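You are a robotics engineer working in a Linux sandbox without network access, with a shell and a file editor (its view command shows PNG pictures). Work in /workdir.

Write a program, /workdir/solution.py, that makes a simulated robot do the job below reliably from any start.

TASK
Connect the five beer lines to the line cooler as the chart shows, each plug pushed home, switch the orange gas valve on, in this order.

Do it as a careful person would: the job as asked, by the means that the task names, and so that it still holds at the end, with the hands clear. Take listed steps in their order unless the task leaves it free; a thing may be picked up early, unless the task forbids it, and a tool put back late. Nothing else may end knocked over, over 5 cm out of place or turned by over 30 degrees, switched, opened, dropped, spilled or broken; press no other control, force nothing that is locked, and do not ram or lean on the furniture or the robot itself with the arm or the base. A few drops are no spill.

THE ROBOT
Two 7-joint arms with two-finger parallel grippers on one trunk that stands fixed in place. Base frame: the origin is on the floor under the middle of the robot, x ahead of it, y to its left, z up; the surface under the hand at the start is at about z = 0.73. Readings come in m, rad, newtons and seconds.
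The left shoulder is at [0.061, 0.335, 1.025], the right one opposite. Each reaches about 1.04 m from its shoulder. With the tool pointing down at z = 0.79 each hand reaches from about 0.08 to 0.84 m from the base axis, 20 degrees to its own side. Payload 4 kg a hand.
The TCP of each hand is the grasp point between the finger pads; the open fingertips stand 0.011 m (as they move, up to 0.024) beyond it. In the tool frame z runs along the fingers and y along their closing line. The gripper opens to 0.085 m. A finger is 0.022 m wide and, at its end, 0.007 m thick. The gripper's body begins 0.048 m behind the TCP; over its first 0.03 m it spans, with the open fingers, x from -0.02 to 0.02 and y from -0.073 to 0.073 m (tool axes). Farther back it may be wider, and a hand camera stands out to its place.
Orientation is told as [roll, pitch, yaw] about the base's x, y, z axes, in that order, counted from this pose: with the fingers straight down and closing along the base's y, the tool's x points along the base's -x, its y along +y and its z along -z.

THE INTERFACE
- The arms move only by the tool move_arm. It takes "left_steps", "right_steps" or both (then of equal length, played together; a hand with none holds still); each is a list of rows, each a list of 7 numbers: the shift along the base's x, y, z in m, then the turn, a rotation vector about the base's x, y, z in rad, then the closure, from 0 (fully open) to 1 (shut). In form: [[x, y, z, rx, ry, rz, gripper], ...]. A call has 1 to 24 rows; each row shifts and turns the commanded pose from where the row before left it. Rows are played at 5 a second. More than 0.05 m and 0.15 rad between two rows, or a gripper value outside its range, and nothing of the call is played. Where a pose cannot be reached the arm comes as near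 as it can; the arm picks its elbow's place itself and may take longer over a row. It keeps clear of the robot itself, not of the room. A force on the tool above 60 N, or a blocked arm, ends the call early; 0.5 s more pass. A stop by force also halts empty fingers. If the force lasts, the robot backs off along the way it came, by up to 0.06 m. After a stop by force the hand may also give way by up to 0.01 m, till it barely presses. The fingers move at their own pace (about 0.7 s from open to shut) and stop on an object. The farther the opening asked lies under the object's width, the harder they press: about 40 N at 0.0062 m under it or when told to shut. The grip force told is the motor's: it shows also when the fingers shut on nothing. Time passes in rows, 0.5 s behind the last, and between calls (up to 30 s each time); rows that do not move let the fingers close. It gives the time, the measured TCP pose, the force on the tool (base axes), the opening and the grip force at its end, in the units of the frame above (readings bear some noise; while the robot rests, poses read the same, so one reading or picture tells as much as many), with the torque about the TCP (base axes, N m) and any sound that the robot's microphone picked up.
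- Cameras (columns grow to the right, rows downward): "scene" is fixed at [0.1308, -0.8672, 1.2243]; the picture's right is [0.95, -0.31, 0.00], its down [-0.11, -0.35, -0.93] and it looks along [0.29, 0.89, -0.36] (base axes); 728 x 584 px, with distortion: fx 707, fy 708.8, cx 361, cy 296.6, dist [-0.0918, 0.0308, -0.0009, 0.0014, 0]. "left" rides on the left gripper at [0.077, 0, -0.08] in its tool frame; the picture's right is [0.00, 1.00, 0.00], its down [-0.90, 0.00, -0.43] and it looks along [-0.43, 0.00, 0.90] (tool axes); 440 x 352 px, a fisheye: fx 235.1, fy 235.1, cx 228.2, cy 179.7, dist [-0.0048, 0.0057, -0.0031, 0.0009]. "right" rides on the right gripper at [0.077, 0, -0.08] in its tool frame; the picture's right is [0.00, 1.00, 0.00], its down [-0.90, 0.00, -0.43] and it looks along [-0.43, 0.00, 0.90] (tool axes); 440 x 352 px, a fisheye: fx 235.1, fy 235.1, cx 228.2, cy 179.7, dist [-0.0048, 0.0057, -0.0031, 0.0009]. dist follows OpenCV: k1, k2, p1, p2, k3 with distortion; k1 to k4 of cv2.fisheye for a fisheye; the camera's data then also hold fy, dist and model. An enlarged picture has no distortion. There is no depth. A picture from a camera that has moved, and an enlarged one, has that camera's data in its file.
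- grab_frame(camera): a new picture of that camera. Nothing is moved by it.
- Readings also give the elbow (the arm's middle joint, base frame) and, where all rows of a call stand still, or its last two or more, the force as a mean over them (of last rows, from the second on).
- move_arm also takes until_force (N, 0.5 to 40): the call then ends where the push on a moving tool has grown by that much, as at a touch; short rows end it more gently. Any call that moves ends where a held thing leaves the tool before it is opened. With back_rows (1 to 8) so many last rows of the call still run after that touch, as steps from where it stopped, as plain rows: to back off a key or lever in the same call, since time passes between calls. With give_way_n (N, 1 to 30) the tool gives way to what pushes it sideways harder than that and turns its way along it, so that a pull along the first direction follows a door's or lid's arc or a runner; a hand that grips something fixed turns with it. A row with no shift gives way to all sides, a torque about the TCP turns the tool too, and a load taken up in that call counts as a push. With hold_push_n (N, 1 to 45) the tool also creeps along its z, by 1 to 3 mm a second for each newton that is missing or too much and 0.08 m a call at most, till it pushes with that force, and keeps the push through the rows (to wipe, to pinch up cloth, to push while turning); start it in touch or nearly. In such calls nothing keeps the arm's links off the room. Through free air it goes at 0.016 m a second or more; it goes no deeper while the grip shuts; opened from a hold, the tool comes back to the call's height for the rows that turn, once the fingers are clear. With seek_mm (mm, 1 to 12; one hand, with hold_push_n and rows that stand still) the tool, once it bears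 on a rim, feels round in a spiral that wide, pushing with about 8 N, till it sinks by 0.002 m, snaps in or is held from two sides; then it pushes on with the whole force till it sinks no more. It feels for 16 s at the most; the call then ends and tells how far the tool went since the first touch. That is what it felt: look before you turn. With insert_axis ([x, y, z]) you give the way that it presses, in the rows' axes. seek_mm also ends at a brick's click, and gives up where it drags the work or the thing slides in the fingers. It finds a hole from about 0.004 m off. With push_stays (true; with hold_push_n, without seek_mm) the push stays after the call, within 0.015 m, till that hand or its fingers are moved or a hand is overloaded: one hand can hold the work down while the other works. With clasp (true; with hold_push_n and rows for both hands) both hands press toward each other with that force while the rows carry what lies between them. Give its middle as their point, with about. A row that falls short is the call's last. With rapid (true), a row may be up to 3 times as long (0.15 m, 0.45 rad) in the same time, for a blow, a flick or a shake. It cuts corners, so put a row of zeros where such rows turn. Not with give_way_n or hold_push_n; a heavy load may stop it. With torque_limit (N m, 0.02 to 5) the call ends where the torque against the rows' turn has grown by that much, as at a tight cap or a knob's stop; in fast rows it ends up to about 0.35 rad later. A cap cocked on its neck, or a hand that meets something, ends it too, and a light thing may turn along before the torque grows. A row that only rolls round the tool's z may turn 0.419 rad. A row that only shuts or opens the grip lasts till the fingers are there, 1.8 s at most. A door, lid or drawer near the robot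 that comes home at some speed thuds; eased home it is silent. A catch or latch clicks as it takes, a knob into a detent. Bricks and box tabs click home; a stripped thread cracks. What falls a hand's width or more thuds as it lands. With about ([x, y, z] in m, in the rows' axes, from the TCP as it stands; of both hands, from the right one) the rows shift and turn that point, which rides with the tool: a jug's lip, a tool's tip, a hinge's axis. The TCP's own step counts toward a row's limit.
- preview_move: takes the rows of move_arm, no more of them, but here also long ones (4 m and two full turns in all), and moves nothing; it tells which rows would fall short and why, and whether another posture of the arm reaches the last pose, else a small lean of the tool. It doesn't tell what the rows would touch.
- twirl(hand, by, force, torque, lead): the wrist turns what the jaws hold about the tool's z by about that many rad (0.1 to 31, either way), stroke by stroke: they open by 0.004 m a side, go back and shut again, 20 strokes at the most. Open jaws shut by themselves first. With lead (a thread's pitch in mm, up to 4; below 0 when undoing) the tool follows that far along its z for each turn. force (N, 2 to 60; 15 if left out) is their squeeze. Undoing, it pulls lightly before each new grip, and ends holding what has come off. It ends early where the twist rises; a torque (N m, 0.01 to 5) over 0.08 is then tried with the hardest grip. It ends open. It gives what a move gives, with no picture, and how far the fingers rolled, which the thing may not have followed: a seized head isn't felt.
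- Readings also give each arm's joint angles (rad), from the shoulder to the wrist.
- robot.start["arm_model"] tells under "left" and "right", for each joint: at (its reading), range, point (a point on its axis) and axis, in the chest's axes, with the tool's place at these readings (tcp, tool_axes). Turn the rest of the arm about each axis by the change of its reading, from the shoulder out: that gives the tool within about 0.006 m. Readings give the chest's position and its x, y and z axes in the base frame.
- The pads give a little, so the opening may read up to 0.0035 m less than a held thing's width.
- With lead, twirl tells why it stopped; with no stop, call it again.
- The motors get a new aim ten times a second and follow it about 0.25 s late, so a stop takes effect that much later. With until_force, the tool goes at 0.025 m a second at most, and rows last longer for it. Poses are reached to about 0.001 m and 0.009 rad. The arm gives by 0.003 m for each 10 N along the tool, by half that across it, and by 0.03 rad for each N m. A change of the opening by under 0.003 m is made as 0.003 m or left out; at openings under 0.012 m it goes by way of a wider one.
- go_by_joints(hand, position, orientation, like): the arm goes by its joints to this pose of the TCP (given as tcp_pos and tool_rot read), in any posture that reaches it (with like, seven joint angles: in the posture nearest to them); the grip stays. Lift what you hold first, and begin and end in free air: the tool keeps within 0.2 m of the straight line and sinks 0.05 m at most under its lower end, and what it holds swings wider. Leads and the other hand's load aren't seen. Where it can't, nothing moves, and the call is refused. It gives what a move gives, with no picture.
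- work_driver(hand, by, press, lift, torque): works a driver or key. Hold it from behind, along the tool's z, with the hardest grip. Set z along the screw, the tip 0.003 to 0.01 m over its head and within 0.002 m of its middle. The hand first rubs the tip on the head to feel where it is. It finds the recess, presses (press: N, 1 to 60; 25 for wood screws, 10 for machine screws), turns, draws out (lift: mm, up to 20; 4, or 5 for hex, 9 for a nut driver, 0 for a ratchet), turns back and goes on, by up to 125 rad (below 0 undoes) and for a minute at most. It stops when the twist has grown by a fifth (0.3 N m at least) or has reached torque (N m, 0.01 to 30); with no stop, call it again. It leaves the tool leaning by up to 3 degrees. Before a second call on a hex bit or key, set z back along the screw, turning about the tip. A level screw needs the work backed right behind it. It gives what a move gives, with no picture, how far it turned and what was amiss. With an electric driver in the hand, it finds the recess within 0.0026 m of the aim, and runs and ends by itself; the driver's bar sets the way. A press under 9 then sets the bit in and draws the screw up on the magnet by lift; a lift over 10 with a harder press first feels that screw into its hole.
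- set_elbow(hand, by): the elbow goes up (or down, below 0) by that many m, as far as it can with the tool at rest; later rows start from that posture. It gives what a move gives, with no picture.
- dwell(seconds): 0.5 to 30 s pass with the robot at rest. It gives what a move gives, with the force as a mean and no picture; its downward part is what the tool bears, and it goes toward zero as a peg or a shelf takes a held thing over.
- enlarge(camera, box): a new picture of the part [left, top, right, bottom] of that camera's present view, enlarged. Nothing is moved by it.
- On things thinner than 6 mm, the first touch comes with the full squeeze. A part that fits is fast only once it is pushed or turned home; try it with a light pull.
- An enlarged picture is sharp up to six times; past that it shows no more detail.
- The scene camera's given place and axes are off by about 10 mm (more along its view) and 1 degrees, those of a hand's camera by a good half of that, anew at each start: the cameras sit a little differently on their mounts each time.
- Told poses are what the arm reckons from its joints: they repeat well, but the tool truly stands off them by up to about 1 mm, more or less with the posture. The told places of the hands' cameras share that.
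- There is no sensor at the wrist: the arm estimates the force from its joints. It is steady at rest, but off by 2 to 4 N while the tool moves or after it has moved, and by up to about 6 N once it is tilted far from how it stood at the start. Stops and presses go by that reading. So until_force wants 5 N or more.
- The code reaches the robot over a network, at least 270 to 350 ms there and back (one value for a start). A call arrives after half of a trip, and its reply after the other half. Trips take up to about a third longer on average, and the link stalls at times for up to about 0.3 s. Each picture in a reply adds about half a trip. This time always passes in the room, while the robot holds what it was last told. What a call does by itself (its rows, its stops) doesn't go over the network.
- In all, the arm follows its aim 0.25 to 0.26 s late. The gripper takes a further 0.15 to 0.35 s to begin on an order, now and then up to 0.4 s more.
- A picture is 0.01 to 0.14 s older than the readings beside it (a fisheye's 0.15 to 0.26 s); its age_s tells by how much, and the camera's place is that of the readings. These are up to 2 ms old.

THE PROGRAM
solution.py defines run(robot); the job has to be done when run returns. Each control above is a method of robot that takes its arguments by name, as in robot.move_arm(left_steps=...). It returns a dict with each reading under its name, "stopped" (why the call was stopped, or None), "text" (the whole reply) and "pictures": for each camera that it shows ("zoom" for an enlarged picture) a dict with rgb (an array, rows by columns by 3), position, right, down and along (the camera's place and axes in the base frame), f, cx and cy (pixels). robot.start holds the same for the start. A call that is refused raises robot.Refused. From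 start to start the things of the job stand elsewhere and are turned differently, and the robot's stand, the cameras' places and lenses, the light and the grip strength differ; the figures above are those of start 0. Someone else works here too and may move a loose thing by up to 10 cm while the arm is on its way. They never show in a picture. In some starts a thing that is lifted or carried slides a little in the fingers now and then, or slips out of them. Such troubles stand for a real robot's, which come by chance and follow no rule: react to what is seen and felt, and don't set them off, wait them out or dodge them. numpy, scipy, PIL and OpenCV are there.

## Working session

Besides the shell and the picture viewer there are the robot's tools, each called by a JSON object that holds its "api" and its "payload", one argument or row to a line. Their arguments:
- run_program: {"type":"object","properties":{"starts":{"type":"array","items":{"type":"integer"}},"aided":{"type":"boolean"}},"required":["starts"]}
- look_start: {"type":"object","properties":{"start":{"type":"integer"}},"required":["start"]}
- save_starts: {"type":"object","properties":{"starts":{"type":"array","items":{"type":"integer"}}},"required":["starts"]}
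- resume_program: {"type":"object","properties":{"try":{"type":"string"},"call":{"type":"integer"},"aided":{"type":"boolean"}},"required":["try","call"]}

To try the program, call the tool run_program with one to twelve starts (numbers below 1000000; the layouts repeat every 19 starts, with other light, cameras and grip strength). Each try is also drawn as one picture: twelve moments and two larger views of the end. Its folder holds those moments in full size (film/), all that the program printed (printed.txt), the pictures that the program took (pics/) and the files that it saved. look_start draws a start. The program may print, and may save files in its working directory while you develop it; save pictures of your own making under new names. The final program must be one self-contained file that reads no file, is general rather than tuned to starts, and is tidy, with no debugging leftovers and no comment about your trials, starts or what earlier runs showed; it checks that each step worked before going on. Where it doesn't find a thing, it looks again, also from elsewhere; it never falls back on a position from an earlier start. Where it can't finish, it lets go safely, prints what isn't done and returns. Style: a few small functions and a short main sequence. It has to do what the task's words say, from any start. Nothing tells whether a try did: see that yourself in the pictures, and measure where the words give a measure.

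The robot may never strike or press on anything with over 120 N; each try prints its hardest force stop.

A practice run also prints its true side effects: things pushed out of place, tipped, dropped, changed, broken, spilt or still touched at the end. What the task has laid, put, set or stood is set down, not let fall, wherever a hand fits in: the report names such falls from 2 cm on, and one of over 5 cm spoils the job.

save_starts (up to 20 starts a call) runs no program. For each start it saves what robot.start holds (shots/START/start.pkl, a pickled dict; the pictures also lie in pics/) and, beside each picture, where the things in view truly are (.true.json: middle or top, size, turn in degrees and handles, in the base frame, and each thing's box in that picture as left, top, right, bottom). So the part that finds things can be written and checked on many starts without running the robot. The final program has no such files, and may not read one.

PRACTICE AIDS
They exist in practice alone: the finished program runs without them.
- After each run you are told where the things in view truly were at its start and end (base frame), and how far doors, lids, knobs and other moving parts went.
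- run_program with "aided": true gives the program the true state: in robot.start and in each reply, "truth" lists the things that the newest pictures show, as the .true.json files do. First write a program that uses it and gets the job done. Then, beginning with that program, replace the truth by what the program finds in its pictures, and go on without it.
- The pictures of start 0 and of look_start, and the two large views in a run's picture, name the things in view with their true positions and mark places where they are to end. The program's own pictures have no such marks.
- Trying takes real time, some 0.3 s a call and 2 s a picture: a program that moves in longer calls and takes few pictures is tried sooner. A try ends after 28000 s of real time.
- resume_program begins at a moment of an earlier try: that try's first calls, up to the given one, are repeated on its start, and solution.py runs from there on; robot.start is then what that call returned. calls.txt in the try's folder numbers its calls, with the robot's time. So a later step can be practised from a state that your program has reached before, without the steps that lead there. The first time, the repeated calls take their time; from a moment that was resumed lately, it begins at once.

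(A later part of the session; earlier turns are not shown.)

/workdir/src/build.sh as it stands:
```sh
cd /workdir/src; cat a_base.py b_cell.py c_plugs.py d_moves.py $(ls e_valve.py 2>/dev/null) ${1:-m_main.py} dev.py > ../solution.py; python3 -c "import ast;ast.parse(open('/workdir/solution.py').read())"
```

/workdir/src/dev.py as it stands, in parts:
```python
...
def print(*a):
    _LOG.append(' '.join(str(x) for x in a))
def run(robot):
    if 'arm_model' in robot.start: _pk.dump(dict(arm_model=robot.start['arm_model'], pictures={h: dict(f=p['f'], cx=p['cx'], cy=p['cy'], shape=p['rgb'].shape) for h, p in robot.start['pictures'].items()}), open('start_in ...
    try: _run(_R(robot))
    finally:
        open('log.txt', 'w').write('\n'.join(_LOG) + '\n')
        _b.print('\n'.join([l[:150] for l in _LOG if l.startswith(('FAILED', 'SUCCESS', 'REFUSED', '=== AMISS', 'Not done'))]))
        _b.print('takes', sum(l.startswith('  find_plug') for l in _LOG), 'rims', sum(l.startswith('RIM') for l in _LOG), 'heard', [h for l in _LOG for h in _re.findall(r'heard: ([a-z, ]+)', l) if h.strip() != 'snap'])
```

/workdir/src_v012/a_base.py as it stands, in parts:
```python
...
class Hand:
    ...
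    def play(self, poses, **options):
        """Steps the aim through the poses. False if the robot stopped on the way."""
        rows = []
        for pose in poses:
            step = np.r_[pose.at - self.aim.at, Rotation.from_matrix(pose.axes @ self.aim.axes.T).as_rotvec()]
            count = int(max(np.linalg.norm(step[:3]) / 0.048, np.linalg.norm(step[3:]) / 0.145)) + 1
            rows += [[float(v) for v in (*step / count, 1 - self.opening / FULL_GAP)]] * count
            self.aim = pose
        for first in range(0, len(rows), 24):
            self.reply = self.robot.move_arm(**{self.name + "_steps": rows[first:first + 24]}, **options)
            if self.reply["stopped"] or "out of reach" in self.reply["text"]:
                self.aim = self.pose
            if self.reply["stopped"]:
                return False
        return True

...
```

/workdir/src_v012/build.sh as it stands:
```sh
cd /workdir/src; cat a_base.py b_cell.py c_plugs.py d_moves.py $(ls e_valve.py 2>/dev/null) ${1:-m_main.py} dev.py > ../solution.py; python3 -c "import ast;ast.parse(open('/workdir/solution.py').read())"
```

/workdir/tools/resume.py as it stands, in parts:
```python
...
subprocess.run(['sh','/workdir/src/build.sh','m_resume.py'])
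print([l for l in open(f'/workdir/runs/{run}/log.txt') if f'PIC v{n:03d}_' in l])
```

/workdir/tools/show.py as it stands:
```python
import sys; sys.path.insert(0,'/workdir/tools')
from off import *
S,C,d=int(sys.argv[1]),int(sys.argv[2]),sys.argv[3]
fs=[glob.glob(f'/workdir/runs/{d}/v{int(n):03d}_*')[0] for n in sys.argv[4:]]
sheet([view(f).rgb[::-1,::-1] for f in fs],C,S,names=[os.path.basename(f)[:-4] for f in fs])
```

```bash
cd /workdir; cut -c1-220 runs/013_start15/log.txt; python3 tools/show.py 360 4 013_start15 1 2 3 4 5 6 7
```

```text
=== SOCKET blue [ 0.4774 -0.0986  0.77  ]
   m1 337.3 look_down l n16 [0.4368 0.3461 0.9472] [ 1.31  0.   -0.15] e [ 0.2 -0.1  0.3] F [-0.9 -2.  -2.2] 0.0235 sw 0.0   
  PIC v001_find_plug call 2
  find_plug -> [0.4631 0.298  0.7375] yaw 69 rise 0.0 err [0.8 1.7 0.5] tilt 90
   m3 341.8 look_down l n6 [0.4213 0.2854 0.9473] [ 1.31  0.   -0.15] e [-0.1  0.4  0.4] F [ 0.9  0.3 -4.5] 0.0235 sw 0.02   
  PIC v002_pull_clear call 4
PULL [0.3943 0.2017 0.7325] [ 0.51  0.   -0.  ] [-0.06   -0.0017  0.    ]
   m5 346.8 pull_clear l n11 [0.3912 0.1995 0.829 ] [ 0.51  0.   -0.  ] e [-0.5 -0.7 -0.2] F [-0.9  0.  -1.5] 0.0235 sw 0.08   
  PIC v003_pull_clear call 6
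   m7 349.4 seize l n5 [0.4024 0.2065 0.8117] [ 0.51 -0.    0.  ] e [ 0.2  0.5 -0. ] F [-2.4  0.2 -1.3] 0.0197 sw 0.08   
   m8 353.4 seize l n16 [0.4025 0.2064 0.7541] [ 0.51 -0.    0.  ] e [ 0.3  0.4 -0.1] F [-1.1 -1.5 -0.4] 0.0197 sw 0.08   
   m9 354.7 seize l n1 [0.3919 0.2007 0.7542] [ 0.51 -0.    0.  ] e [ 0.2  0.5 -0.5] F [ 0.5  2.2 -1.7] 0.0197 sw 0.08   
   m10 356.6 seize l n3 [0.3921 0.2005 0.7543] [ 0.51  0.   -0.  ] e [ 0.4  0.3 -0.4] F [ 0.7  0.5 -1.4] 0.0041 sw 0.08   
  seize -> True
   m11 359.9 pull_clear l n3 [0.3323 0.1987 0.758 ] [ 0.51  0.   -0.  ] e [ 0.6  0.2 -0.2] F [ 0.   0.4 -2.2] 0.0041 sw 0.06   
   m12 361.8 let_go l n3 [0.3325 0.1986 0.758 ] [ 0.51  0.   -0.  ] e [ 0.8  0.1 -0.2] F [-0.2  0.5 -2.1] 0.0401 sw 0.06   
   m13 363.4 let_go l n4 [0.332  0.1987 0.808 ] [ 0.51  0.   -0.  ] e [ 0.3  0.2 -0.2] F [-1.3 -0.1 -3.1] 0.0401 sw 0.06   
   m14 366.8 look_down l n11 [0.4203 0.3585 0.9511] [ 1.3  -0.   -0.15] e [-0.2  0.1  0.4] F [-1.8 -0.3 -2.5] 0.024 sw -0.0   
  PIC v004_find_plug call 15
  find_plug -> [0.4478 0.2425 0.7375] yaw 22 rise 0.0 err [0.5 2.4 0.5] tilt 90
   m16 372.4 close_in l n13 [0.4112 0.2367 0.8277] [ 0.38 -0.09  0.35] e [ 0.  -0.1 -0.4] F [-1.6  0.7 -2.1] 0.024 sw -0.15 [0.7 0.4 0.4 2.4 0.7 0.  1.7]  
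  PIC v005_close_in call 17
MISFIT2 0.029
  close_in -> [0.4478 0.2426 0.7378] yaw 22 rise -0.4 err [0.4 2.5 0.8] tilt 90 grasp [ 0.38 -0.09  0.34]
WAYS [(0.05, 0.0, 0.0, 0.019), (0.05, -0.012, 0.0, 0.019), (0.08, -0.024, 0.0, 0.019), (0.11, -0.036, 0.0, 0.019)]
   m18 375.4 seize l n5 [0.4182 0.2381 0.8117] [ 0.38 -0.09  0.34] e [ 0.3  0.2 -0.1] F [-3.6 -1.7 -1.1] 0.0192 sw -0.17   
   m19 379.4 seize l n16 [0.437  0.2406 0.758 ] [ 0.37 -0.09  0.34] e [-0.6  0.1  0.1] F [-2.  -0.9 -0.6] 0.0192 sw -0.32   
   m20 381.2 seize l n3 [0.4371 0.2409 0.7579] [ 0.37 -0.09  0.34] e [-0.5  0.4 -0. ] F [-1.8 -0.9 -0.6] 0.0149 sw -0.32   
  seize -> True
  PIC v006_take_plug call 21
MISFIT [np.float64(0.026), np.float64(0.022), np.float64(0.031)]
SLID [ 0.3  0.6 -0. ] err [1.3 1.5 0.7] tilt 90
  measure_held -> [-0.0035  0.0006  0.0227] lean 0.351 d [-0.3  0.6  0.1] 0.003 err [1.3 1.5 0.7] tilt 90
   m22 403.0 carry l n20 [ 0.4099 -0.0985  0.7901] [-0.    0.    0.35] e [-0.8  0.5 -0.1] F [-2.7 -0.3 -1.4] 0.0149 sw -0.16 [1.2 0.8 0.3 1.7 0.3 0.5 1.9]  
  PIC v007_plug_in call 23
MISFIT [np.float64(0.024), np.float64(0.023), np.float64(0.028)]
SLID [ 0.1  0.4 -0. ] err [ 0.7  0.9 -0. ] tilt 91
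  measure_held -> [-0.0033  0.0004  0.0226] lean 0.354 d [-0.1  0.4  0. ] 0.006 err [ 0.7  0.9 -0. ] tilt 91
HOLE [ 0.  -0.1  0.7] 0.0
   m24 405.4 enter l n1 [ 0.4324 -0.0996  0.7906] [ 0.01 -0.    0.35] e [-0.1 -0.3 -0.2] F [-3.8 -0.9 -3.4] 0.0149 sw -0.15   
   m25 407.4 enter l n6 [ 0.4412 -0.0994  0.7902] [ 0.01 -0.    0.35] e [-1.3 -0.2 -0.6] F [-5.7 -1.1 -4.3] 0.0149 sw -0.14   
   m26 408.5 push_home l n1 [ 0.4459 -0.0995  0.79  ] [ 0.01 -0.    0.35] e [-0.6  0.1  0.7] F [-7.   0.  -0.7] 0.0149 sw -0.14   
   m27 409.5 push_home l n1 [ 0.4469 -0.0997  0.7902] [0.01 0.   0.35] e [-3.6 -0.3  0.5] F [-10.2   1.4   0.6] 0.0149 sw -0.14   
   m28 410.5 push_home l n1 [ 0.4478 -0.0994  0.7903] [0.01 0.   0.34] e [-6.7 -0.9 -0.4] F [-12.7   1.9  -1. ] 0.0149 sw -0.13   
   m29 411.5 push_home l n1 [ 0.452  -0.0991  0.7905] [ 0.   -0.    0.34] e [-6.5 -1.7 -0.4] F [-13.2   0.2  -2.4] 0.0149 sw -0.13   heard: snap
PUSHED [-10.5   0.5  -1. ] [-10.5   0.5  -1. ] True
   m30 412.7 push_home l n2 [ 0.4521 -0.0993  0.7906] [ 0.01 -0.    0.34] e [ 0.1 -0.2  0.1] F [-5.8  0.8 -1.4] 0.0149 sw -0.13   
END [ 0.2 -0.1  0.3]
   m31 414.7 let_go l n3 [ 0.4524 -0.0996  0.7907] [ 0.01 -0.    0.34] e [ 0.4 -0.5  0.2] F [-2.7 -0.4 -3.5] 0.0403 sw -0.13   
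   m32 416.3 let_go l n4 [ 0.4364 -0.0995  0.8378] [ 0.01 -0.    0.34] e [ 1.1 -0.4  0.2] F [-0.5 -1.  -2.5] 0.0403 sw -0.13   
SUCCESS
   m33 422.6 run l n20 [0.3796 0.4962 1.0252] [-0. -0.  0.] e [-0.7  0.9  0.3] F [-2.7 -1.7 -2.8] 0.0403 sw 0.66   
   m34 424.4 run r n5 [ 0.3782 -0.4951  1.0247] [ 0.  0. -0.] e [-0.2  0.1 -0.2] F [-0.1 -1.1  0.4] 0.0852 sw 1.26   
```

View /workdir/v/a.png

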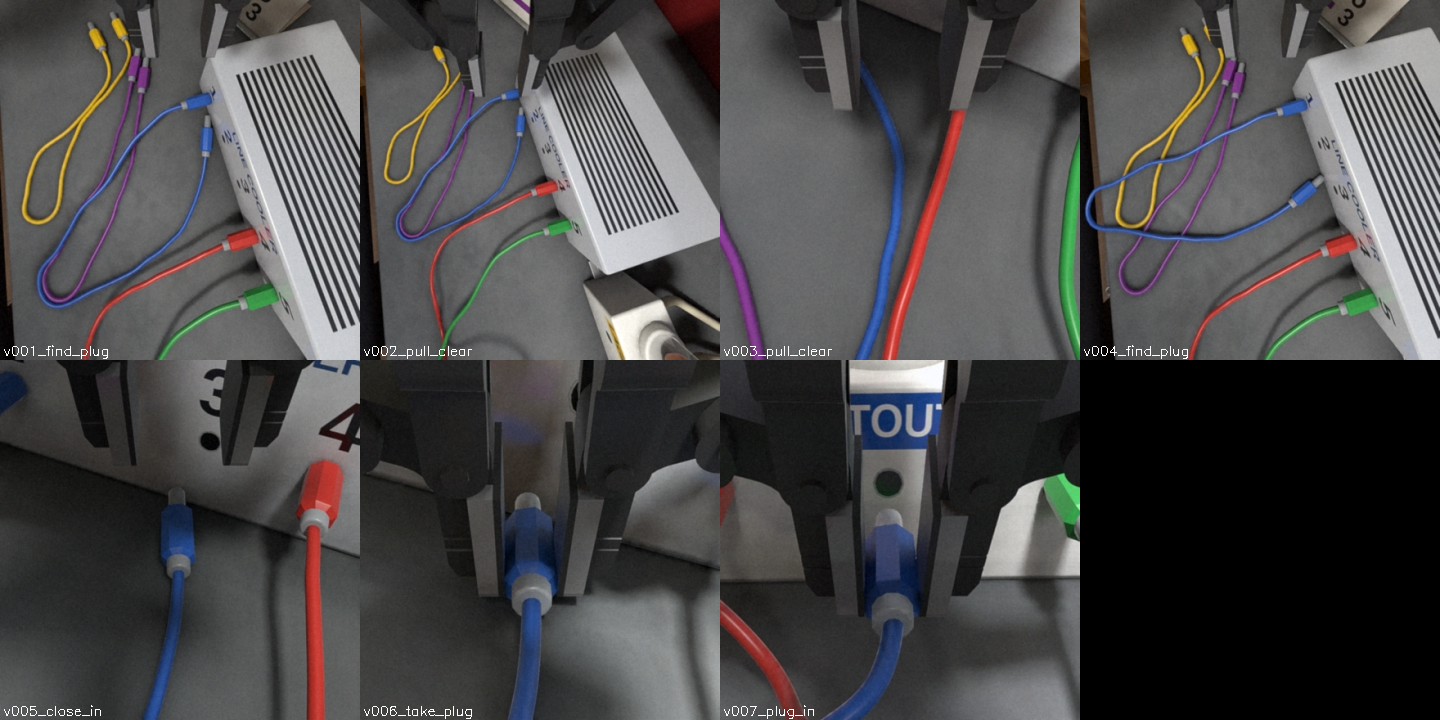

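```bash
cd /workdir/src; sh build.sh
```

```text
(no output)
```

{"api": "run_program", "payload": {
  "starts": [0,3,5,18,7,11],
  "aided": true
}}

```text
start 0: the program ran to its end; ended at 333 s after 168 calls; force stops 0; side effects: none; picture: runs/014_start0/film.png
truly, at the start (base frame, m): yellow line middle [0.392, 0.254, 0.733]; yellow plug middle [0.349, 0.398, 0.737], turned -154.0 degrees; yellow plug middle [0.382, 0.412, 0.737], turned 28.0 degrees; red line middle [0.312, -0.253, 0.728]; red plug middle [0.38, -0.111, 0.737], turned -34.0 degrees; red plug middle [0.41, -0.131, 0.737], turned -33.0 degrees; blue line middle [0.494, 0.179, 0.734]; blue plug middle [0.509, 0.333, 0.737], turned 166.0 degrees; blue plug middle [0.543, 0.33, 0.737], turned 163.0 degrees; green line middle [0.463, -0.182, 0.733]; green plug middle [0.469, -0.024, 0.739], turned 115.0 degrees; green plug middle [0.511, -0.031, 0.737], turned -4.0 degrees; purple line middle [0.474, 0.11, 0.735]; purple plug middle [0.427, 0.265, 0.737], turned -166.0 degrees; purple plug middle [0.46, 0.262, 0.738], turned -59.0 degrees; orange gas valve middle [0.472, -0.361, 0.784], turned to 0.0 degrees (shut 0.0, open 90.0)
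truly, at the end (base frame, m): yellow line middle [0.392, 0.254, 0.733]; yellow plug middle [0.349, 0.398, 0.737], turned -154.0 degrees; yellow plug middle [0.382, 0.412, 0.737], turned 28.0 degrees; red line middle [0.422, 0.026, 0.749]; red plug middle [0.567, 0.14, 0.77], turned -90.0 degrees; red plug middle [0.567, -0.09, 0.77], turned 126.0 degrees; blue line middle [0.494, 0.179, 0.734]; blue plug middle [0.509, 0.333, 0.737], turned 166.0 degrees; blue plug middle [0.543, 0.33, 0.737], turned 163.0 degrees; green line middle [0.463, -0.182, 0.733]; green plug middle [0.469, -0.024, 0.739], turned 115.0 degrees; green plug middle [0.511, -0.031, 0.737], turned -4.0 degrees; purple line middle [0.474, 0.11, 0.735]; purple plug middle [0.427, 0.265, 0.737], turned -166.0 degrees; purple plug middle [0.46, 0.262, 0.738], turned -59.0 degrees; orange gas valve middle [0.472, -0.361, 0.784], turned to 0.0 degrees (shut 0.0, open 90.0)
truly, parts that move: orange gas valve turns from 0 (shut) to 90 (open) degrees: 0 at the start, 0 to 0 on the way, 0 at the end
FAILED the green line could not be connected
takes 14 rims 0 heard []

start 3: the program ran to its end; ended at 1409 s after 595 calls; force stops 0; side effects: none; picture: runs/014_start3/film.png
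truly, at the start (base frame, m): yellow line middle [0.37, 0.308, 0.735]; yellow plug middle [0.334, 0.452, 0.737], turned -158.0 degrees; yellow plug middle [0.367, 0.467, 0.737], turned 146.0 degrees; red line middle [0.35, -0.092, 0.733]; red plug middle [0.298, 0.057, 0.737], turned 19.0 degrees; red plug middle [0.336, 0.065, 0.738], turned 132.0 degrees; blue line middle [0.47, 0.154, 0.733]; blue plug middle [0.461, 0.312, 0.737], turned 170.0 degrees; blue plug middle [0.497, 0.309, 0.737], turned 2.0 degrees; green line middle [0.434, -0.15, 0.733]; green plug middle [0.39, -0.002, 0.737], turned 179.0 degrees; green plug middle [0.426, 0.001, 0.737], turned 8.0 degrees; purple line middle [0.354, 0.207, 0.733]; purple plug middle [0.372, 0.364, 0.737], turned 161.0 degrees; purple plug middle [0.407, 0.355, 0.737], turned -10.0 degrees; orange gas valve middle [0.422, -0.311, 0.784], turned to 0.0 degrees (shut 0.0, open 90.0)
truly, at the end (base frame, m): yellow line middle [0.441, 0.132, 0.759]; yellow plug middle [0.517, 0.29, 0.77], turned -90.0 degrees; yellow plug middle [0.517, 0.02, 0.77], turned -100.0 degrees; red line middle [0.379, 0.094, 0.744]; red plug middle [0.517, 0.19, 0.77], turned 26.0 degrees; red plug middle [0.517, -0.04, 0.77], turned 83.0 degrees; blue line middle [0.419, 0.12, 0.754]; blue plug middle [0.517, 0.34, 0.77], turned 89.0 degrees; blue plug middle [0.517, -0.1, 0.77], turned 87.0 degrees; green line middle [0.423, 0.007, 0.74]; green plug middle [0.517, 0.231, 0.737], turned 164.0 degrees; green plug middle [0.517, -0.16, 0.77], turned -85.0 degrees; purple line middle [0.449, 0.012, 0.759]; purple plug middle [0.517, -0.22, 0.77], turned 87.0 degrees; purple plug middle [0.517, 0.24, 0.77], turned -78.0 degrees;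 orange gas valve middle [0.422, -0.311, 0.784], turned to 0.0 degrees (shut 0.0, open 90.0)
truly, parts that move: orange gas valve turns from 0 (shut) to 90 (open) degrees: 0 at the start, 0 to 0 on the way, 0 at the end
=== AMISS green [0.5262 0.1399 0.7704]
FAILED the green line could not be connected
takes 25 rims 0 heard []

start 5: the program ran to its end; ended at 785 s after 342 calls; force stops 0; side effects: none; picture: runs/014_start5/film.png
truly, at the start (base frame, m): yellow line middle [0.36, 0.253, 0.738]; yellow plug middle [0.243, 0.356, 0.738], turned 60.0 degrees; yellow plug middle [0.264, 0.374, 0.739], turned 7.0 degrees; red line middle [0.248, -0.137, 0.733]; red plug middle [0.271, 0.019, 0.737], turned -9.0 degrees; red plug middle [0.306, 0.01, 0.737], turned 161.0 degrees; blue line middle [0.381, 0.29, 0.734]; blue plug middle [0.396, 0.435, 0.737], turned 158.0 degrees; blue plug middle [0.431, 0.448, 0.737], turned 167.0 degrees; green line middle [0.425, -0.125, 0.733]; green plug middle [0.412, 0.027, 0.737], turned -175.0 degrees; green plug middle [0.448, 0.033, 0.737], turned 12.0 degrees; purple line middle [0.327, 0.239, 0.734]; purple plug middle [0.324, 0.401, 0.737], turned 172.0 degrees; purple plug middle [0.347, 0.388, 0.738], turned -44.0 degrees; orange gas valve middle [0.372, -0.311, 0.784], turned to 0.0 degrees (shut 0.0, open 90.0)
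truly, at the end (base frame, m): yellow line middle [0.352, 0.13, 0.754]; yellow plug middle [0.467, 0.29, 0.77], turned -95.0 degrees; yellow plug middle [0.466, 0.02, 0.77], turned 94.0 degrees; red line middle [0.325, 0.055, 0.746]; red plug middle [0.467, 0.19, 0.77], turned -49.0 degrees; red plug middle [0.467, -0.04, 0.77], turned 9.0 degrees; blue line middle [0.421, 0.098, 0.775]; blue plug middle [0.467, -0.1, 0.77], turned 87.0 degrees; blue plug middle [0.467, 0.339, 0.77], turned -85.0 degrees; green line middle [0.335, 0.006, 0.748]; green plug middle [0.467, 0.14, 0.77], turned 71.0 degrees; green plug middle [0.466, -0.16, 0.77], turned 54.0 degrees; purple line middle [0.43, 0.012, 0.77]; purple plug middle [0.467, 0.24, 0.77], turned 106.0 degrees; purple plug middle [0.467, -0.219, 0.77], turned -95.0 degrees; orange gas valve middle [0.348, -0.335, 0.784], turned to 90.0 degrees (shut 0.0, open 90.0)
truly, parts that move: orange gas valve turns from 0 (shut) to 90 (open) degrees: 0 at the start, 0 to 90 on the way, 90 at the end
SUCCESS
takes 14 rims 0 heard []

start 18: the program ran to its end; ended at 1062 s after 445 calls; force stops 0; side effects: none; picture: runs/014_start18/film.png
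truly, at the start (base frame, m): yellow line middle [0.296, 0.107, 0.739]; yellow plug middle [0.22, 0.243, 0.738], turned -7.0 degrees; yellow plug middle [0.268, 0.259, 0.737], turned -172.0 degrees; red line middle [0.299, -0.287, 0.733]; red plug middle [0.257, -0.171, 0.737], turned 42.0 degrees; red plug middle [0.288, -0.153, 0.737], turned -153.0 degrees; blue line middle [0.32, 0.087, 0.737]; blue plug middle [0.388, 0.232, 0.737], turned -29.0 degrees; blue plug middle [0.42, 0.205, 0.737], turned -33.0 degrees; green line middle [0.404, -0.258, 0.733]; green plug middle [0.365, -0.116, 0.737], turned 151.0 degrees; green plug middle [0.4, -0.126, 0.737], turned -13.0 degrees; purple line middle [0.32, 0.149, 0.733]; purple plug middle [0.33, 0.3, 0.737], turned -6.0 degrees; purple plug middle [0.346, 0.307, 0.737], turned 15.0 degrees; orange gas valve middle [0.372, -0.411, 0.784], turned to 0.0 degrees (shut 0.0, open 90.0)
truly, at the end (base frame, m): yellow line middle [0.375, 0.045, 0.755]; yellow plug middle [0.467, 0.19, 0.77], turned -90.0 degrees; yellow plug middle [0.466, -0.079, 0.77], turned -91.0 degrees; red line middle [0.336, -0.061, 0.745]; red plug middle [0.467, 0.09, 0.77], turned -68.0 degrees; red plug middle [0.467, -0.14, 0.77], turned -84.0 degrees; blue line middle [0.369, 0.018, 0.753]; blue plug middle [0.467, 0.24, 0.77], turned -87.0 degrees; blue plug middle [0.467, -0.199, 0.77], turned 24.0 degrees; green line middle [0.347, -0.123, 0.747]; green plug middle [0.467, 0.04, 0.77], turned -66.0 degrees; green plug middle [0.467, -0.26, 0.77], turned -88.0 degrees; purple line middle [0.334, -0.061, 0.753]; purple plug middle [0.467, 0.14, 0.77], turned -88.0 degrees; purple plug middle [0.343, -0.292, 0.744], turned -105.0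 degrees; orange gas valve middle [0.372, -0.411, 0.784], turned to 0.0 degrees (shut 0.0, open 90.0)
truly, parts that move: orange gas valve turns from 0 (shut) to 90 (open) degrees: 0 at the start, 0 to 0 on the way, 0 at the end
FAILED the purple line could not be connected
takes 25 rims 2 heard []

start 7: the program ran to its end; ended at 549 s after 220 calls; force stops 0; side effects: none; picture: runs/014_start7/film.png
truly, at the start (base frame, m): yellow line middle [0.251, 0.226, 0.733]; yellow plug middle [0.232, 0.383, 0.737], turned 174.0 degrees; yellow plug middle [0.268, 0.383, 0.737], turned 5.0 degrees; red line middle [0.286, -0.202, 0.733]; red plug middle [0.244, -0.087, 0.737], turned 20.0 degrees; red plug middle [0.279, -0.079, 0.737], turned -172.0 degrees; blue line middle [0.422, 0.278, 0.733]; blue plug middle [0.392, 0.433, 0.737], turned 178.0 degrees; blue plug middle [0.427, 0.436, 0.737], turned 9.0 degrees; green line middle [0.416, -0.178, 0.742]; green plug middle [0.377, -0.048, 0.737], turned 154.0 degrees; green plug middle [0.409, -0.064, 0.737], turned 154.0 degrees; purple line middle [0.386, 0.159, 0.733]; purple plug middle [0.315, 0.3, 0.737], turned -167.0 degrees; purple plug middle [0.349, 0.312, 0.737], turned 25.0 degrees; orange gas valve middle [0.372, -0.311, 0.784], turned to 0.0 degrees (shut 0.0, open 90.0)
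truly, at the end (base frame, m): yellow line middle [0.251, 0.226, 0.733]; yellow plug middle [0.232, 0.383, 0.737], turned 173.0 degrees; yellow plug middle [0.268, 0.383, 0.737], turned 6.0 degrees; red line middle [0.342, 0.051, 0.746]; red plug middle [0.467, 0.19, 0.77], turned -67.0 degrees; red plug middle [0.467, -0.04, 0.77], turned 59.0 degrees; blue line middle [0.422, 0.278, 0.733]; blue plug middle [0.392, 0.433, 0.737], turned 178.0 degrees; blue plug middle [0.427, 0.436, 0.737], turned 9.0 degrees; green line middle [0.378, -0.004, 0.763]; green plug middle [0.467, 0.14, 0.77], turned 90.0 degrees; green plug middle [0.463, -0.108, 0.738], turned -156.0 degrees; purple line middle [0.375, 0.156, 0.733]; purple plug middle [0.315, 0.302, 0.738], turned -163.0 degrees; purple plug middle [0.35, 0.311, 0.738], turned 31.0 degrees; orange gas valve middle [0.372, -0.311, 0.784], turned to 0.0 degrees (shut 0.0, open 90.0)
truly, parts that move: orange gas valve turns from 0 (shut) to 90 (open) degrees: 0 at the start, 0 to 0 on the way, 0 at the end
FAILED the green line could not be connected
takes 17 rims 1 heard ['thud', 'thud']

start 11: the program ran to its end; ended at 788 s after 362 calls; force stops 0; side effects: none; picture: runs/014_start11/film.png
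truly, at the start (base frame, m): yellow line middle [0.409, 0.361, 0.733]; yellow plug middle [0.369, 0.514, 0.737], turned -177.0 degrees; yellow plug middle [0.404, 0.517, 0.737], turned 10.0 degrees; red line middle [0.403, -0.06, 0.736]; red plug middle [0.246, -0.019, 0.737], turned -10.0 degrees; red plug middle [0.301, 0.065, 0.738], turned -60.0 degrees; blue line middle [0.479, 0.233, 0.733]; blue plug middle [0.461, 0.394, 0.737], turned 178.0 degrees; blue plug middle [0.497, 0.386, 0.737], turned 5.0 degrees; green line middle [0.356, -0.048, 0.733]; green plug middle [0.418, 0.097, 0.737], turned -32.0 degrees; green plug middle [0.449, 0.077, 0.737], turned 146.0 degrees; purple line middle [0.412, 0.192, 0.739]; purple plug middle [0.323, 0.321, 0.739], turned 17.0 degrees; purple plug middle [0.406, 0.35, 0.738], turned -12.0 degrees; orange gas valve middle [0.422, -0.261, 0.784], turned to 0.0 degrees (shut 0.0, open 90.0)
truly, at the end (base frame, m): yellow line middle [0.409, 0.361, 0.733]; yellow plug middle [0.368, 0.514, 0.738], turned -176.0 degrees; yellow plug middle [0.404, 0.517, 0.737], turned 10.0 degrees; red line middle [0.372, 0.131, 0.75]; red plug middle [0.517, 0.24, 0.77], turned 50.0 degrees; red plug middle [0.517, 0.01, 0.77], turned 86.0 degrees; blue line middle [0.479, 0.233, 0.733]; blue plug middle [0.461, 0.394, 0.737], turned 179.0 degrees; blue plug middle [0.497, 0.386, 0.737], turned 6.0 degrees; green line middle [0.402, 0.04, 0.75]; green plug middle [0.516, -0.11, 0.77], turned 141.0 degrees; green plug middle [0.517, 0.19, 0.77], turned -74.0 degrees; purple line middle [0.289, 0.208, 0.72]; purple plug middle [0.209, 0.249, 0.581], turned 110.0 degrees; purple plug middle [0.411, 0.347, 0.738], turned -38.0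 degrees; orange gas valve middle [0.422, -0.261, 0.784], turned to 0.0 degrees (shut 0.0, open 90.0)
truly, parts that move: orange gas valve turns from 0 (shut) to 90 (open) degrees: 0 at the start, 0 to 0 on the way, 0 at the end
FAILED the purple line could not be connected
takes 28 rims 1 heard []
```

```bash
cd /workdir; cat > tools/digest.py <<'E'
"""digest.py RUN [from view] [to view]: one line per attempt."""
import sys,re
run=sys.argv[1]; lo=int(sys.argv[2]) if len(sys.argv)>2 else 0; hi=int(sys.argv[3]) if len(sys.argv)>3 else 999
out=[];cur='';n=0;nf=0
def flush():
    global cur
    if cur and lo<=n<=hi: print(cur)
    cur=''
for l in open(f'/workdir/runs/{run}/log.txt'):
    l=l.rstrip()
    if m:=re.match(r'  PIC v(\d+)_(\w+) call (\d+)',l): n=int(m[1]); call=m[3]; nf+=m[2]=='find_plug'; continue
    if l.startswith('==='): flush(); cur=re.sub(r'\[ ?[\d.]+ +([-\d.]+).*',lambda m:m[1][:5],l); flush()
    elif m:=re.match(r'  find_plug -> \[(.*?)\] yaw (\S+) rise \S+ ?(?:err \[(.*?)\] tilt (\S+))?',l):
        flush(); p=[float(x) for x in m[1].split()]; e=[round(float(x)) for x in (m[3] or '').split()]
        cur=f' v{n}/c{call}{"("+str(nf)+" looks)" if nf>1 else ""} {p[0]:.3f},{p[1]:.3f} y{m[2]}'+(f' ERR{e} t{m[4]}' if e and max(map(abs,e))>3 else ''); nf=0
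    elif l.startswith('  close_in -> None'): cur+=' CI-None'
    elif m:=re.match(r'  close_in -> \[(.*?)\] yaw (\S+) rise (\S+) ?(?:err \[(.*?)\] tilt \S+)? grasp \[(.*?)\]',l):
        e=[round(float(x)) for x in (m[4] or '').split()]; z=float(m[1].split()[2])
        cur+=f' ci'+(f' z+{1000*z-737.5:.0f}' if z>0.74 else '')+(f' r{m[3]}' if abs(float(m[3]))>3 else '')+(f' ERR{e}' if e and max(map(abs,e))>2 else '')+(f' flip{m[5].split()[2]}' if float(m[5].split()[2])<0 else '')
    elif m:=re.match(r'WAYS \[\((.*?)\)',l): cur+=' w('+m[1].replace(' ','').replace('0.0,','0,')+')'
    elif l.startswith('PULL'): cur+=' '+re.sub(r'(\.\d\d)\d+',r'\1',re.sub(r' +',' ',l))
    elif l.startswith('  seize -> False'): cur+=' SEIZE-F'
    elif m:=re.match(r'SLID \[(.*?)\] ?(?:err \[(.*?)\])?',l):
        d=[round(float(x)) for x in m[1].split()]; e=[round(float(x)) for x in (m[2] or '').split()]
        cur+=' h'+(f'{d}' if max(map(abs,d))>1 else '')+(f'ERR{e}' if e and max(map(abs,e))>2 else '')
    elif l.startswith('  measure_held -> None'): cur+='-None'
    elif l.startswith('RIM'): cur+=' '+re.sub(r' +',' ',l)
    elif m:=re.match(r'PUSHED \[ *(\S+).* (\w+)$',l): cur+=f' push{m[1]} {m[2]}'
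    elif l.startswith(('FAILED','SUCCESS','REFUSED','Not done','LEFT','LAG','NOTE')): flush(); print(l)
    elif m:=re.match(r'HOME (\w+) \[(.*?)\] (.*)',l): cur+=f' {m[1][:3]}{float(m[2].split()[0]):+.1f}'+(m[3] if float(re.findall(r'[\d.]+',m[3])[0])>0.1 else '')
    elif m:=re.match(r'   m\d+ \S+ (\w+) (\w) n(\d+) .* F \[.*?\] (\S+) sw',l):
        if m[1]=='seize' and m[3]=='3' and not 0.014<float(m[4])<0.0155: cur+=f' gap{1000*float(m[4]):.0f}'
        if (h:=re.search(r'heard: ([a-z, ]+)',l)) and h[1].strip()!='snap': cur+=f' HEARD({h[1].strip()} in {m[1]})'
        if 'left the tool' in l: cur+=f' LOST({m[1]})'
        elif 'stopped in' in l and m[1] not in ('enter',): cur+=f' STOP({m[1]})'
        if 'out of reach' in l: cur+=f' REACH({m[1]})'
flush()
E
for s in 0 3 5 18 7 11; do echo "##### $s"; python3 tools/digest.py 014_start$s; done
```

```text
##### 0
=== SOCKET red 0.138
 v22/c45 0.377,-0.115 y57 ci w(0,0,0,0.024) h h push-11.6 True
=== SOCKET red -0.09
 v26/c64 0.400,-0.177 y-69 ci flip-0.68 w(0,0,0,0.024) h h push-15.2 True
=== SOCKET green 0.088
 REACH(take_plug) REACH(look_down)
 v30/c86 0.468,-0.030 y82 REACH(close_in) CI-None REACH(take_plug) REACH(look_down)
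 v31/c90 0.510,-0.037 y79 REACH(close_in) CI-None REACH(take_plug) REACH(look_down)
 v32/c94 0.468,-0.030 y82 REACH(close_in) CI-None REACH(take_plug) REACH(look_down)
 v33/c98 0.509,-0.037 y79 REACH(close_in) CI-None REACH(take_plug)
 v34/c102 0.509,-0.037 y79 REACH(look_down) PULL [ 0.49 -0.11 0.73] [ 1.43 0. -0. ] [-0.01 -0.08 0. ] REACH(pull_clear) REACH(seize) SEIZE-F REACH(take_plug)
 v37/c115 0.468,-0.031 y83 REACH(look_down) PULL [ 0.45 -0.09 0.73] [ 1.44 0. -0. ] [-0.02 -0.05 0. ] REACH(pull_clear) REACH(seize) SEIZE-F REACH(take_plug) REACH(look_down)
 v40/c128 0.468,-0.030 y82 REACH(close_in) CI-None REACH(take_plug) REACH(look_down)
 v41/c132 0.509,-0.037 y79 REACH(close_in) CI-None REACH(take_plug) REACH(look_down)
 v42/c136 0.468,-0.030 y82 REACH(close_in) CI-None REACH(take_plug) REACH(look_down)
 v43/c140 0.468,-0.030 y82 REACH(look_down) PULL [ 0.46 -0.07 0.73] [ 1.44 0. -0. ] [-0.03 -0.05 0. ] REACH(pull_clear) REACH(seize) REACH(seize) SEIZE-F REACH(take_plug)
 v46/c152 0.509,-0.037 y79 REACH(close_in) CI-None REACH(take_plug)
 v47/c156 0.510,-0.037 y79 REACH(look_down) PULL [ 0.49 -0.09 0.73] [ 1.39 -0. 0.2 ] [-0.09 -0.06 0. ] REACH(pull_clear) REACH(seize) SEIZE-F
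FAILED the green line could not be connected
 REACH(run)
##### 3
=== SOCKET red 0.189
 v27/c53 0.299,0.053 y102 ci w(0,0,0,0.024) h h push-15.2 True
=== SOCKET red -0.04
 v31/c74 0.337,0.061 y101 ci w(0,0,0,0.024) h h
 v35/c89 0.422,-0.049 y-26 ERR[2, -1, -4] t90 ci z+4 w(0.36,0,0,0.024) h h push-24.8 True
=== SOCKET green 0.139
 v39/c111 0.392,-0.005 y96 ci w(0.06,-0.024,0,0.024) h STOP(carry)
 v42/c125 0.431,0.013 y15 ci w(0.03,-0.012,0,0.024) h STOP(carry) STOP(lay_down)
 v45/c139 0.397,0.129 y36 ci w(0.33,0.036,0,0.019) STOP(seize) SEIZE-F
 v47/c147 0.423,0.111 y14 ci w(0.01,0,0,0.024) STOP(seize) h h LOST(enter) push-27.1 False gre-3.2[0.544, 0.246] gre-26.9[0.519, 0.081] gap0 gre-2.9[0.545, 0.249] gre-27.0[0.365, 0.083] gap0 gre+0.3[0.545, 0.173]
=== SOCKET green -0.16
 v56/c191 0.436,0.191 y52 ci w(0.09,-0.036,0,0.024) h h push-14. True
=== SOCKET blue 0.339
 v60/c212 0.460,0.303 y90 ci w(0.02,0,0,0.019) h h push-20.3 True
=== SOCKET blue -0.1
 v64/c235 0.513,0.314 y-88 ERR[0, -10, 0] t90
 v70/c245(5 looks) 0.513,0.314 y91 PULL [0.42 0.12 0.73] [ 0.49 0. -0. ] [-0.09 -0.00 0. ] gap4
 v73/c257 0.500,0.290 y41 ci w(0.03,0,0,0.019) h h push-19.5 True
=== SOCKET purple 0.239
 v77/c278 0.407,0.347 y70 ci w(0.13,0.036,0,0.024) h h push-19.6 True
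=== SOCKET purple -0.22
 v81/c302 0.365,0.378 y63 ci w(0.45,0.036,-0.03,0.019) h[-9, 0, -3]ERR[4, 8, -6]-None
 v84/c313 0.353,0.371 y59 ci w(0.25,0.036,-0.03,0.019) h[-13, 1, 0]ERR[4, 9, -6]-None
 v87/c324 0.338,0.361 y52 PULL [0.33 0.36 0.73] [ 0.9 0. -0. ] [ 0.02 -0.05 0. ]
 v90/c337 0.364,0.318 y46 ci w(0.25,0.036,0.03,0.019) h[-10, 1, -3]ERR[6, 8, -7]-None
 v93/c348 0.340,0.319 y52 ci w(0.02,0,0,0.019) h h
 v103/c373(7 looks) 0.495,0.186 y33 ERR[4, 3, -4] t78 PULL [0.45 0.16 0.73] [ 0.33 0. -0. ] [-0.05 -0.03 0. ] gap0
 v106/c385 0.504,0.206 y45 PULL [0.43 0.17 0.73] [ 0.04 0. -0. ] [-0.06 -0.06 0. ] gap0
 v109/c396 0.501,0.205 y35 PULL [0.32 0.18 0.73] [ 0.05 0. -0. ] [-0.07 -0.05 0. ] STOP(seize) gap0
 v112/c408 0.506,0.205 y46 PULL [0.42 0.16 0.73] [ 0.06 0. -0. ] [-0.04 -0.04 0. ] gap3
 v121/c429(7 looks) 0.498,0.141 y10 ci r-5.2 w(0.02,0,0,0.019) h h push-13.5 True
=== SOCKET yellow 0.289
 v125/c449 0.333,0.273 y106 ci w(0.01,0,0,0.024) h h push-18.1 True
=== SOCKET yellow 0.02
 v129/c470 0.382,0.287 y143 ci z+4 r-11.6 w(0,0,0,0.024) h h[2, 0, 0] push-14.3 True blu+0.9 yel+0.8 pur+1.0 red+0.5 gre-2.5[0.274, 0.115] yel+1.4[0.139, 0.157] red-0.1[0.115, 0.142] blu+0.4[0.104, 0.125] gre+0.2[0.107, 0.111] pur+0.3[0.103, 0.114]
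=== AMISS green 0.139
 gre-2.9[0.228, 0.109] gap0 gre-2.2[0.252, 0.104] gap0 gre-2.7[0.25, 0.098] gap0 gre-2.9[0.251, 0.107] gap0 gre-3.1[0.27, 0.099] gap0 gre-3.6[0.227, 0.107] gap0 gre-3.5[0.248, 0.113] gap0 gre-3.4[0.229, 0.107] gap0 gre-2.6[0.379, 0.086] gap0 gre-3.6[0.249, 0.109] gap0 gre-3.2[0.272, 0.109] gap0 gre-3.0[0.25, 0.096] gap0
FAILED the green line could not be connected
##### 5
=== SOCKET red 0.189
 v26/c51 0.270,0.014 y74 ci w(0,0,0,0.024) h h push-19.4 True
=== SOCKET red -0.04
 v30/c72 0.447,0.130 y18 ci w(0,0,0,0.024) h h push-10.4 True
=== SOCKET green 0.139
 v34/c91 0.412,0.023 y99 ci w(0.04,0,0,0.019) h-None
 v37/c101 0.412,0.023 y99 ci w(0.04,0,0,0.019) h-None
 v40/c112 0.411,0.023 y100 PULL [ 0.41 -0.07 0.73] [ 1.44 0. -0. ] [-0.02 -0.08 0. ] gap4
 v43/c124 0.392,-0.007 y97 ci w(0.08,0.012,0,0.024) h h push-12.4 True
=== SOCKET green -0.16
 v47/c145 0.451,0.025 y40 ci w(0.02,0,0,0.019) h h push-12. True
=== SOCKET yellow 0.289
 v51/c165 0.247,0.354 y146 ci w(0.12,0.036,0,0.024) h[1, 0, -3]ERR[-4, 2, -3] h[0, 0, -3]ERR[4, -1, -3] push-11.4 True
=== SOCKET yellow 0.019
 v55/c187 0.270,0.445 y76 PULL [0.26 0.40 0.73] [ 1.38 0. -0.2 ] [0.05 0.03 0. ] gap4
 v58/c199 0.322,0.476 y73 ci w(0.04,0,0,0.019) h h push-15.7 True
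=== SOCKET purple 0.239
 v62/c220 0.333,0.394 y79 ci w(0.1,-0.036,0,0.024) h h[2, 1, 1] push-17.5 True
=== SOCKET purple -0.22
 v66/c241 0.373,0.417 y82 ci w(0.11,-0.024,0,0.024) gap16 h[2, 2, 1] h[2, 1, 1] push-13.7 True
=== SOCKET blue 0.339
 v70/c264 0.381,0.321 y87 ci w(0,0,0,0.024) h h[2, 0, -2]ERR[4, -1, -2] push-19.1 True
=== SOCKET blue -0.10
 v74/c285 0.360,0.221 y115 ERR[0, 1, -5] t72 ci z+4 r-14.6 w(0.03,-0.012,0,0.024) h hERR[3, 0, -1] push-19.2 True blu+0.3 yel+0.0 pur+0.4 red+0.6 gre+0.7 yel-0.2[0.117, 0.143] red+0.1[0.107, 0.128] blu+1.4[0.111, 0.118] gre-0.2 pur+1.4[0.104, 0.113]
LEFT 1.5721542445839631
LAG 1.5781232865001336 [-0.21, 0.52, -0.2]
LAG 0.025748312302598997 [-0.1, -0.21, -1.04]
LAG 0.012003229786936132 [0.32, 0.88, -0.61]
LAG -0.01090753444317194 [0.02, 0.18, -1.16]
LEFT 0.0024006035043355745
SUCCESS
##### 18
=== SOCKET red 0.090
 v22/c45 0.258,-0.175 y120 ci w(0,0,0,0.024) h h push-14.6 True
=== SOCKET red -0.13
 v26/c66 0.341,-0.094 y-8 ci w(0.03,-0.012,0,0.024) h h RIM [-12.9 -0.9 -0.3] push-16.7 True
=== SOCKET green 0.040
 v30/c88 0.368,-0.120 y68 ci w(0.08,-0.024,0,0.019) h h[-2, 0, -1] push-12.6 True
=== SOCKET green -0.25
 v34/c108 0.437,-0.101 y-32 ci w(0.03,-0.012,0,0.024) h hERR[-3, 0, 0] RIM [-13.2 -0.6 0.1] push-18.7 True
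=== SOCKET blue 0.240
 v38/c129 0.384,0.229 y58 ci w(0,0,0,0.024) h h[2, 1, -2] push-17. True
=== SOCKET blue -0.19
 v44/c153(3 looks) 0.456,0.247 y67 PULL [0.40 0.15 0.73] [ 1.07 0. -0. ] [-0.06 -0.06 0. ] gap4
 v47/c165 0.452,0.189 y45 ci w(0.02,0,0,0.019) h-None
 v50/c175 0.453,0.190 y45 PULL [0.39 0.13 0.73] [ 0.69 0. -0. ] [-0.05 -0.02 0. ] STOP(seize) gap4
 v53/c187 0.448,0.158 y31 ci w(0.02,0,0,0.019) STOP(seize) h h push-21.7 True
=== SOCKET yellow 0.190
 v57/c210 0.232,0.238 y115 ci w(0,0,0,0.024) STOP(seize) h LOST(carry)
 v60/c221 0.232,0.238 y115 ci w(0,0,0,0.024) STOP(seize) h h push-11.5 True
=== SOCKET yellow -0.07
 v64/c241 0.260,0.282 y124 ci w(0,0,0,0.024) STOP(seize) h h push-10.6 True
=== SOCKET purple 0.140
 v68/c261 0.326,0.290 y81 ci w(0.11,-0.036,0,0.019) STOP(seize) h h push-11.5 True
=== SOCKET purple -0.31
 v72/c281 0.345,0.296 y69 ci w(0,0,0,0.024) h-None
 v75/c291 0.344,0.296 y70 ci w(0,0,0,0.024) h h[-11, 0, 3]ERR[-11, -1, 3]-None STOP(lay_down) REACH(look_down) REACH(look_down) REACH(look_down)
 v105/c345(27 looks) 0.401,-0.279 y-101 ERR[0, -1, -10] t59 PULL [ 0.40 -0.27 0.73] [ 1.37 0. -0. ] [-0.05 0.01 0. ]
 v108/c357 0.345,-0.269 y-108 ERR[-1, -1, -6] t71 ci ERR[-1, -1, -4] flip-0.63 w(0.08,0.024,0,0.024) hERR[0, -1, -4] REACH(carry) REACH(lay_down) REACH(let_go) REACH(take_plug) REACH(look_down)
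 v111/c373 0.355,-0.274 y-44 ERR[1, -3, -12] t53 REACH(close_in) CI-None REACH(take_plug) REACH(look_down)
 v112/c378 0.355,-0.274 y-46 ERR[2, -2, -12] t53 CI-None
 v114/c384 0.354,-0.273 y-45 ERR[1, -2, -12] t53 PULL [ 0.32 -0.24 0.73] [-0.68 0. -0. ] [-0.05 0.02 0. ] gap1
 v117/c395 0.340,-0.285 y-54 ERR[0, -2, -11] t56 REACH(close_in) CI-None
 v118/c398 0.341,-0.285 y-57 ERR[1, -2, -11] t56 ci r-14.7 ERR[2, -6, -12] flip-0.42 w(0,0,0,0.024) h[-9, 1, -2]ERR[-2, 0, -7]-None REACH(take_plug) REACH(look_down)
 v122/c411 0.338,-0.285 y-55 ERR[0, -2, -11] t56 REACH(look_down) PULL [ 0.31 -0.25 0.73] [-0.71 0. -0. ] [-0.05 0.01 0. ] REACH(pull_clear) SEIZE-F REACH(take_plug) REACH(look_down)
 v125/c425 0.339,-0.286 y-55 ERR[0, -3, -11] t56 ci ERR[1, -3, -11] flip-0.65 w(0,0,0,0.024) hERR[-1, -2, -12] REACH(carry) REACH(lay_down) REACH(let_go) REACH(take_plug) REACH(look_down)
 v128/c441 0.339,-0.292 y-24 ERR[0, -2, -8] t65 CI-None
FAILED the purple line could not be connected
 REACH(run)
##### 7
=== SOCKET red 0.190
 v22/c45 0.246,-0.091 y102 ci w(0,0,0,0.024) h h push-13.7 True
=== SOCKET red -0.03
 v26/c66 0.336,-0.049 y-53 PULL [ 0.33 -0.04 0.73] [ 2.22 0. -0. ] [-0.00 -0.05 0. ]
 v29/c78 0.326,-0.106 y-75 ci flip-0.67 w(0,0,0,0.024) h h push-13. True
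=== SOCKET green 0.140
 v33/c100 0.375,-0.051 y65 ci w(0,0,0,0.024) h LOST(carry)
 v36/c111 0.370,-0.050 y71 ci w(0.03,0,0,0.019) h h[-2, 1, 0] RIM [-12.1 0.3 -0.3] push-20.1 True
=== SOCKET green -0.15
 v40/c132 0.428,-0.021 y-32 ci w(0.03,-0.012,0,0.024) h[2, 1, 4]ERR[-7, 8, 5] h[-4, 0, -2]ERR[-11, 1, 9]-None HEARD(thud in look_down)
 v56/c165(13 looks) 0.427,0.074 y26 ERR[2, -1, -7] t63 CI-None
 v58/c169 0.429,0.077 y16 ERR[4, 2, -7] t63 ci ERR[4, 2, -7] w(0.54,0.036,0,0.019) h[-3, 1, 4]ERR[-2, 0, -3] h[-4, 1, 2]ERR[-2, 0, -5]-None HEARD(thud in look_down)
 v62/c184 0.461,-0.103 y-66
 v64/c188 0.461,-0.104 y-66
 v66/c192 0.461,-0.103 y-66
 v68/c196 0.461,-0.103 y-66
 v70/c200 0.461,-0.103 y-66
 v72/c204 0.461,-0.103 y-66
 v74/c208 0.461,-0.103 y-66
 v76/c212 0.461,-0.103 y-66
 v78/c216 0.461,-0.103 y-66
FAILED the green line could not be connected
##### 11
=== SOCKET red 0.240
 v23/c47 0.251,-0.020 y163 ci r-3.5 w(0.03,-0.012,0,0.024) h h push-11.8 True
=== SOCKET red 0.010
 v27/c68 0.327,0.000 y-46 PULL [0.30 0.03 0.73] [ 2.19 0. -0. ] [ 0.08 -0.08 0. ] gap4
 v30/c80 0.408,-0.086 y-58 ci flip-0.7 w(0.05,-0.012,0,0.024) h h push-12.4 True
=== SOCKET green 0.190
 v34/c103 0.422,0.068 y93 ci w(0.23,0.036,0.03,0.024) h[9, 1, 0]ERR[-2, 10, -2]-None
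 v37/c114 0.461,0.062 y84 ci w(0,0,0,0.024) h-None
 v40/c124 0.418,0.068 y93 ci w(0.06,0.012,0,0.024) h[9, 1, 0]ERR[-2, 10, -1]-None
 v43/c135 0.460,0.062 y85 ci w(0,0,0,0.024) h-None
 v46/c145 0.416,0.068 y94 PULL [0.41 0.00 0.73] [ 1.58 0. -0. ] [-0.01 -0.05 0. ] gap4
 v49/c157 0.398,0.057 y84 ci w(0.08,0.024,0,0.024) h-None
 v52/c168 0.397,0.057 y85 ci w(0.09,-0.036,0,0.024) h-None
 v55/c179 0.396,0.057 y86 PULL [0.39 0.01 0.73] [ 1.5 0. -0. ] [-0.00 -0.05 0. ] gap4
 v58/c191 0.402,0.067 y89 ci w(0.05,0.012,0,0.024) h-None
 v61/c202 0.460,0.063 y77 PULL [0.45 0.02 0.73] [ 1.35 0. -0. ] [-0.10 -0.06 0. ] gap4
 v64/c215 0.306,0.049 y110 ci w(0.03,0,0,0.019) STOP(seize) SEIZE-F
 v66/c223 0.339,0.058 y106 ci w(0,0,0,0.024) h h push-11.1 True
=== SOCKET green -0.10
 v70/c243 0.351,0.053 y-88 ci flip-0.67 w(0.08,0.024,0,0.024) h h RIM [-14.8 -0. 0.1] push2.5 True
=== SOCKET purple 0.290
 REACH(take_plug) REACH(look_down)
 v74/c262 0.406,0.346 y90 ci w(0.63,0.036,0,0.019) REACH(seize) REACH(seize) SEIZE-F REACH(take_plug) REACH(look_down)
 v76/c271 0.322,0.318 y127 ci w(0,0,0,0.024) h REACH(carry) REACH(take_plug) REACH(look_down)
 v79/c286 0.281,0.333 y108 ci w(0.02,0,0,0.024) h REACH(carry) REACH(take_plug) REACH(look_down)
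 v82/c301 0.409,0.344 y54 REACH(close_in) CI-None REACH(take_plug)
 v83/c305 0.407,0.343 y54 REACH(look_down) PULL [0.38 0.31 0.73] [ 0.94 0. -0. ] [-0.05 -0.03 0. ] REACH(pull_clear) REACH(seize) SEIZE-F REACH(let_go) REACH(take_plug)
 v86/c318 0.407,0.343 y54 REACH(close_in) CI-None REACH(take_plug) REACH(look_down)
 v87/c322 0.407,0.344 y54 REACH(close_in) CI-None REACH(take_plug) REACH(look_down)
 v88/c326 0.407,0.343 y54 REACH(look_down) PULL [0.37 0.29 0.73] [ 0.89 0. -0. ] [-0.05 -0.03 0. ] REACH(pull_clear) REACH(seize) REACH(seize) SEIZE-F REACH(take_plug) REACH(look_down)
 v91/c338 0.407,0.344 y54 REACH(close_in) CI-None REACH(take_plug) REACH(look_down)
 v92/c342 0.407,0.344 y54 REACH(close_in) CI-None REACH(take_plug)
 v93/c346 0.407,0.343 y54 REACH(look_down) PULL [0.35 0.27 0.73] [ 0.89 0. -0. ] [-0.05 -0.03 0. ] REACH(pull_clear) REACH(seize) SEIZE-F REACH(let_go) REACH(take_plug)
 v96/c359 0.407,0.343 y54 REACH(close_in) CI-None
FAILED the purple line could not be connected
 REACH(run)
```

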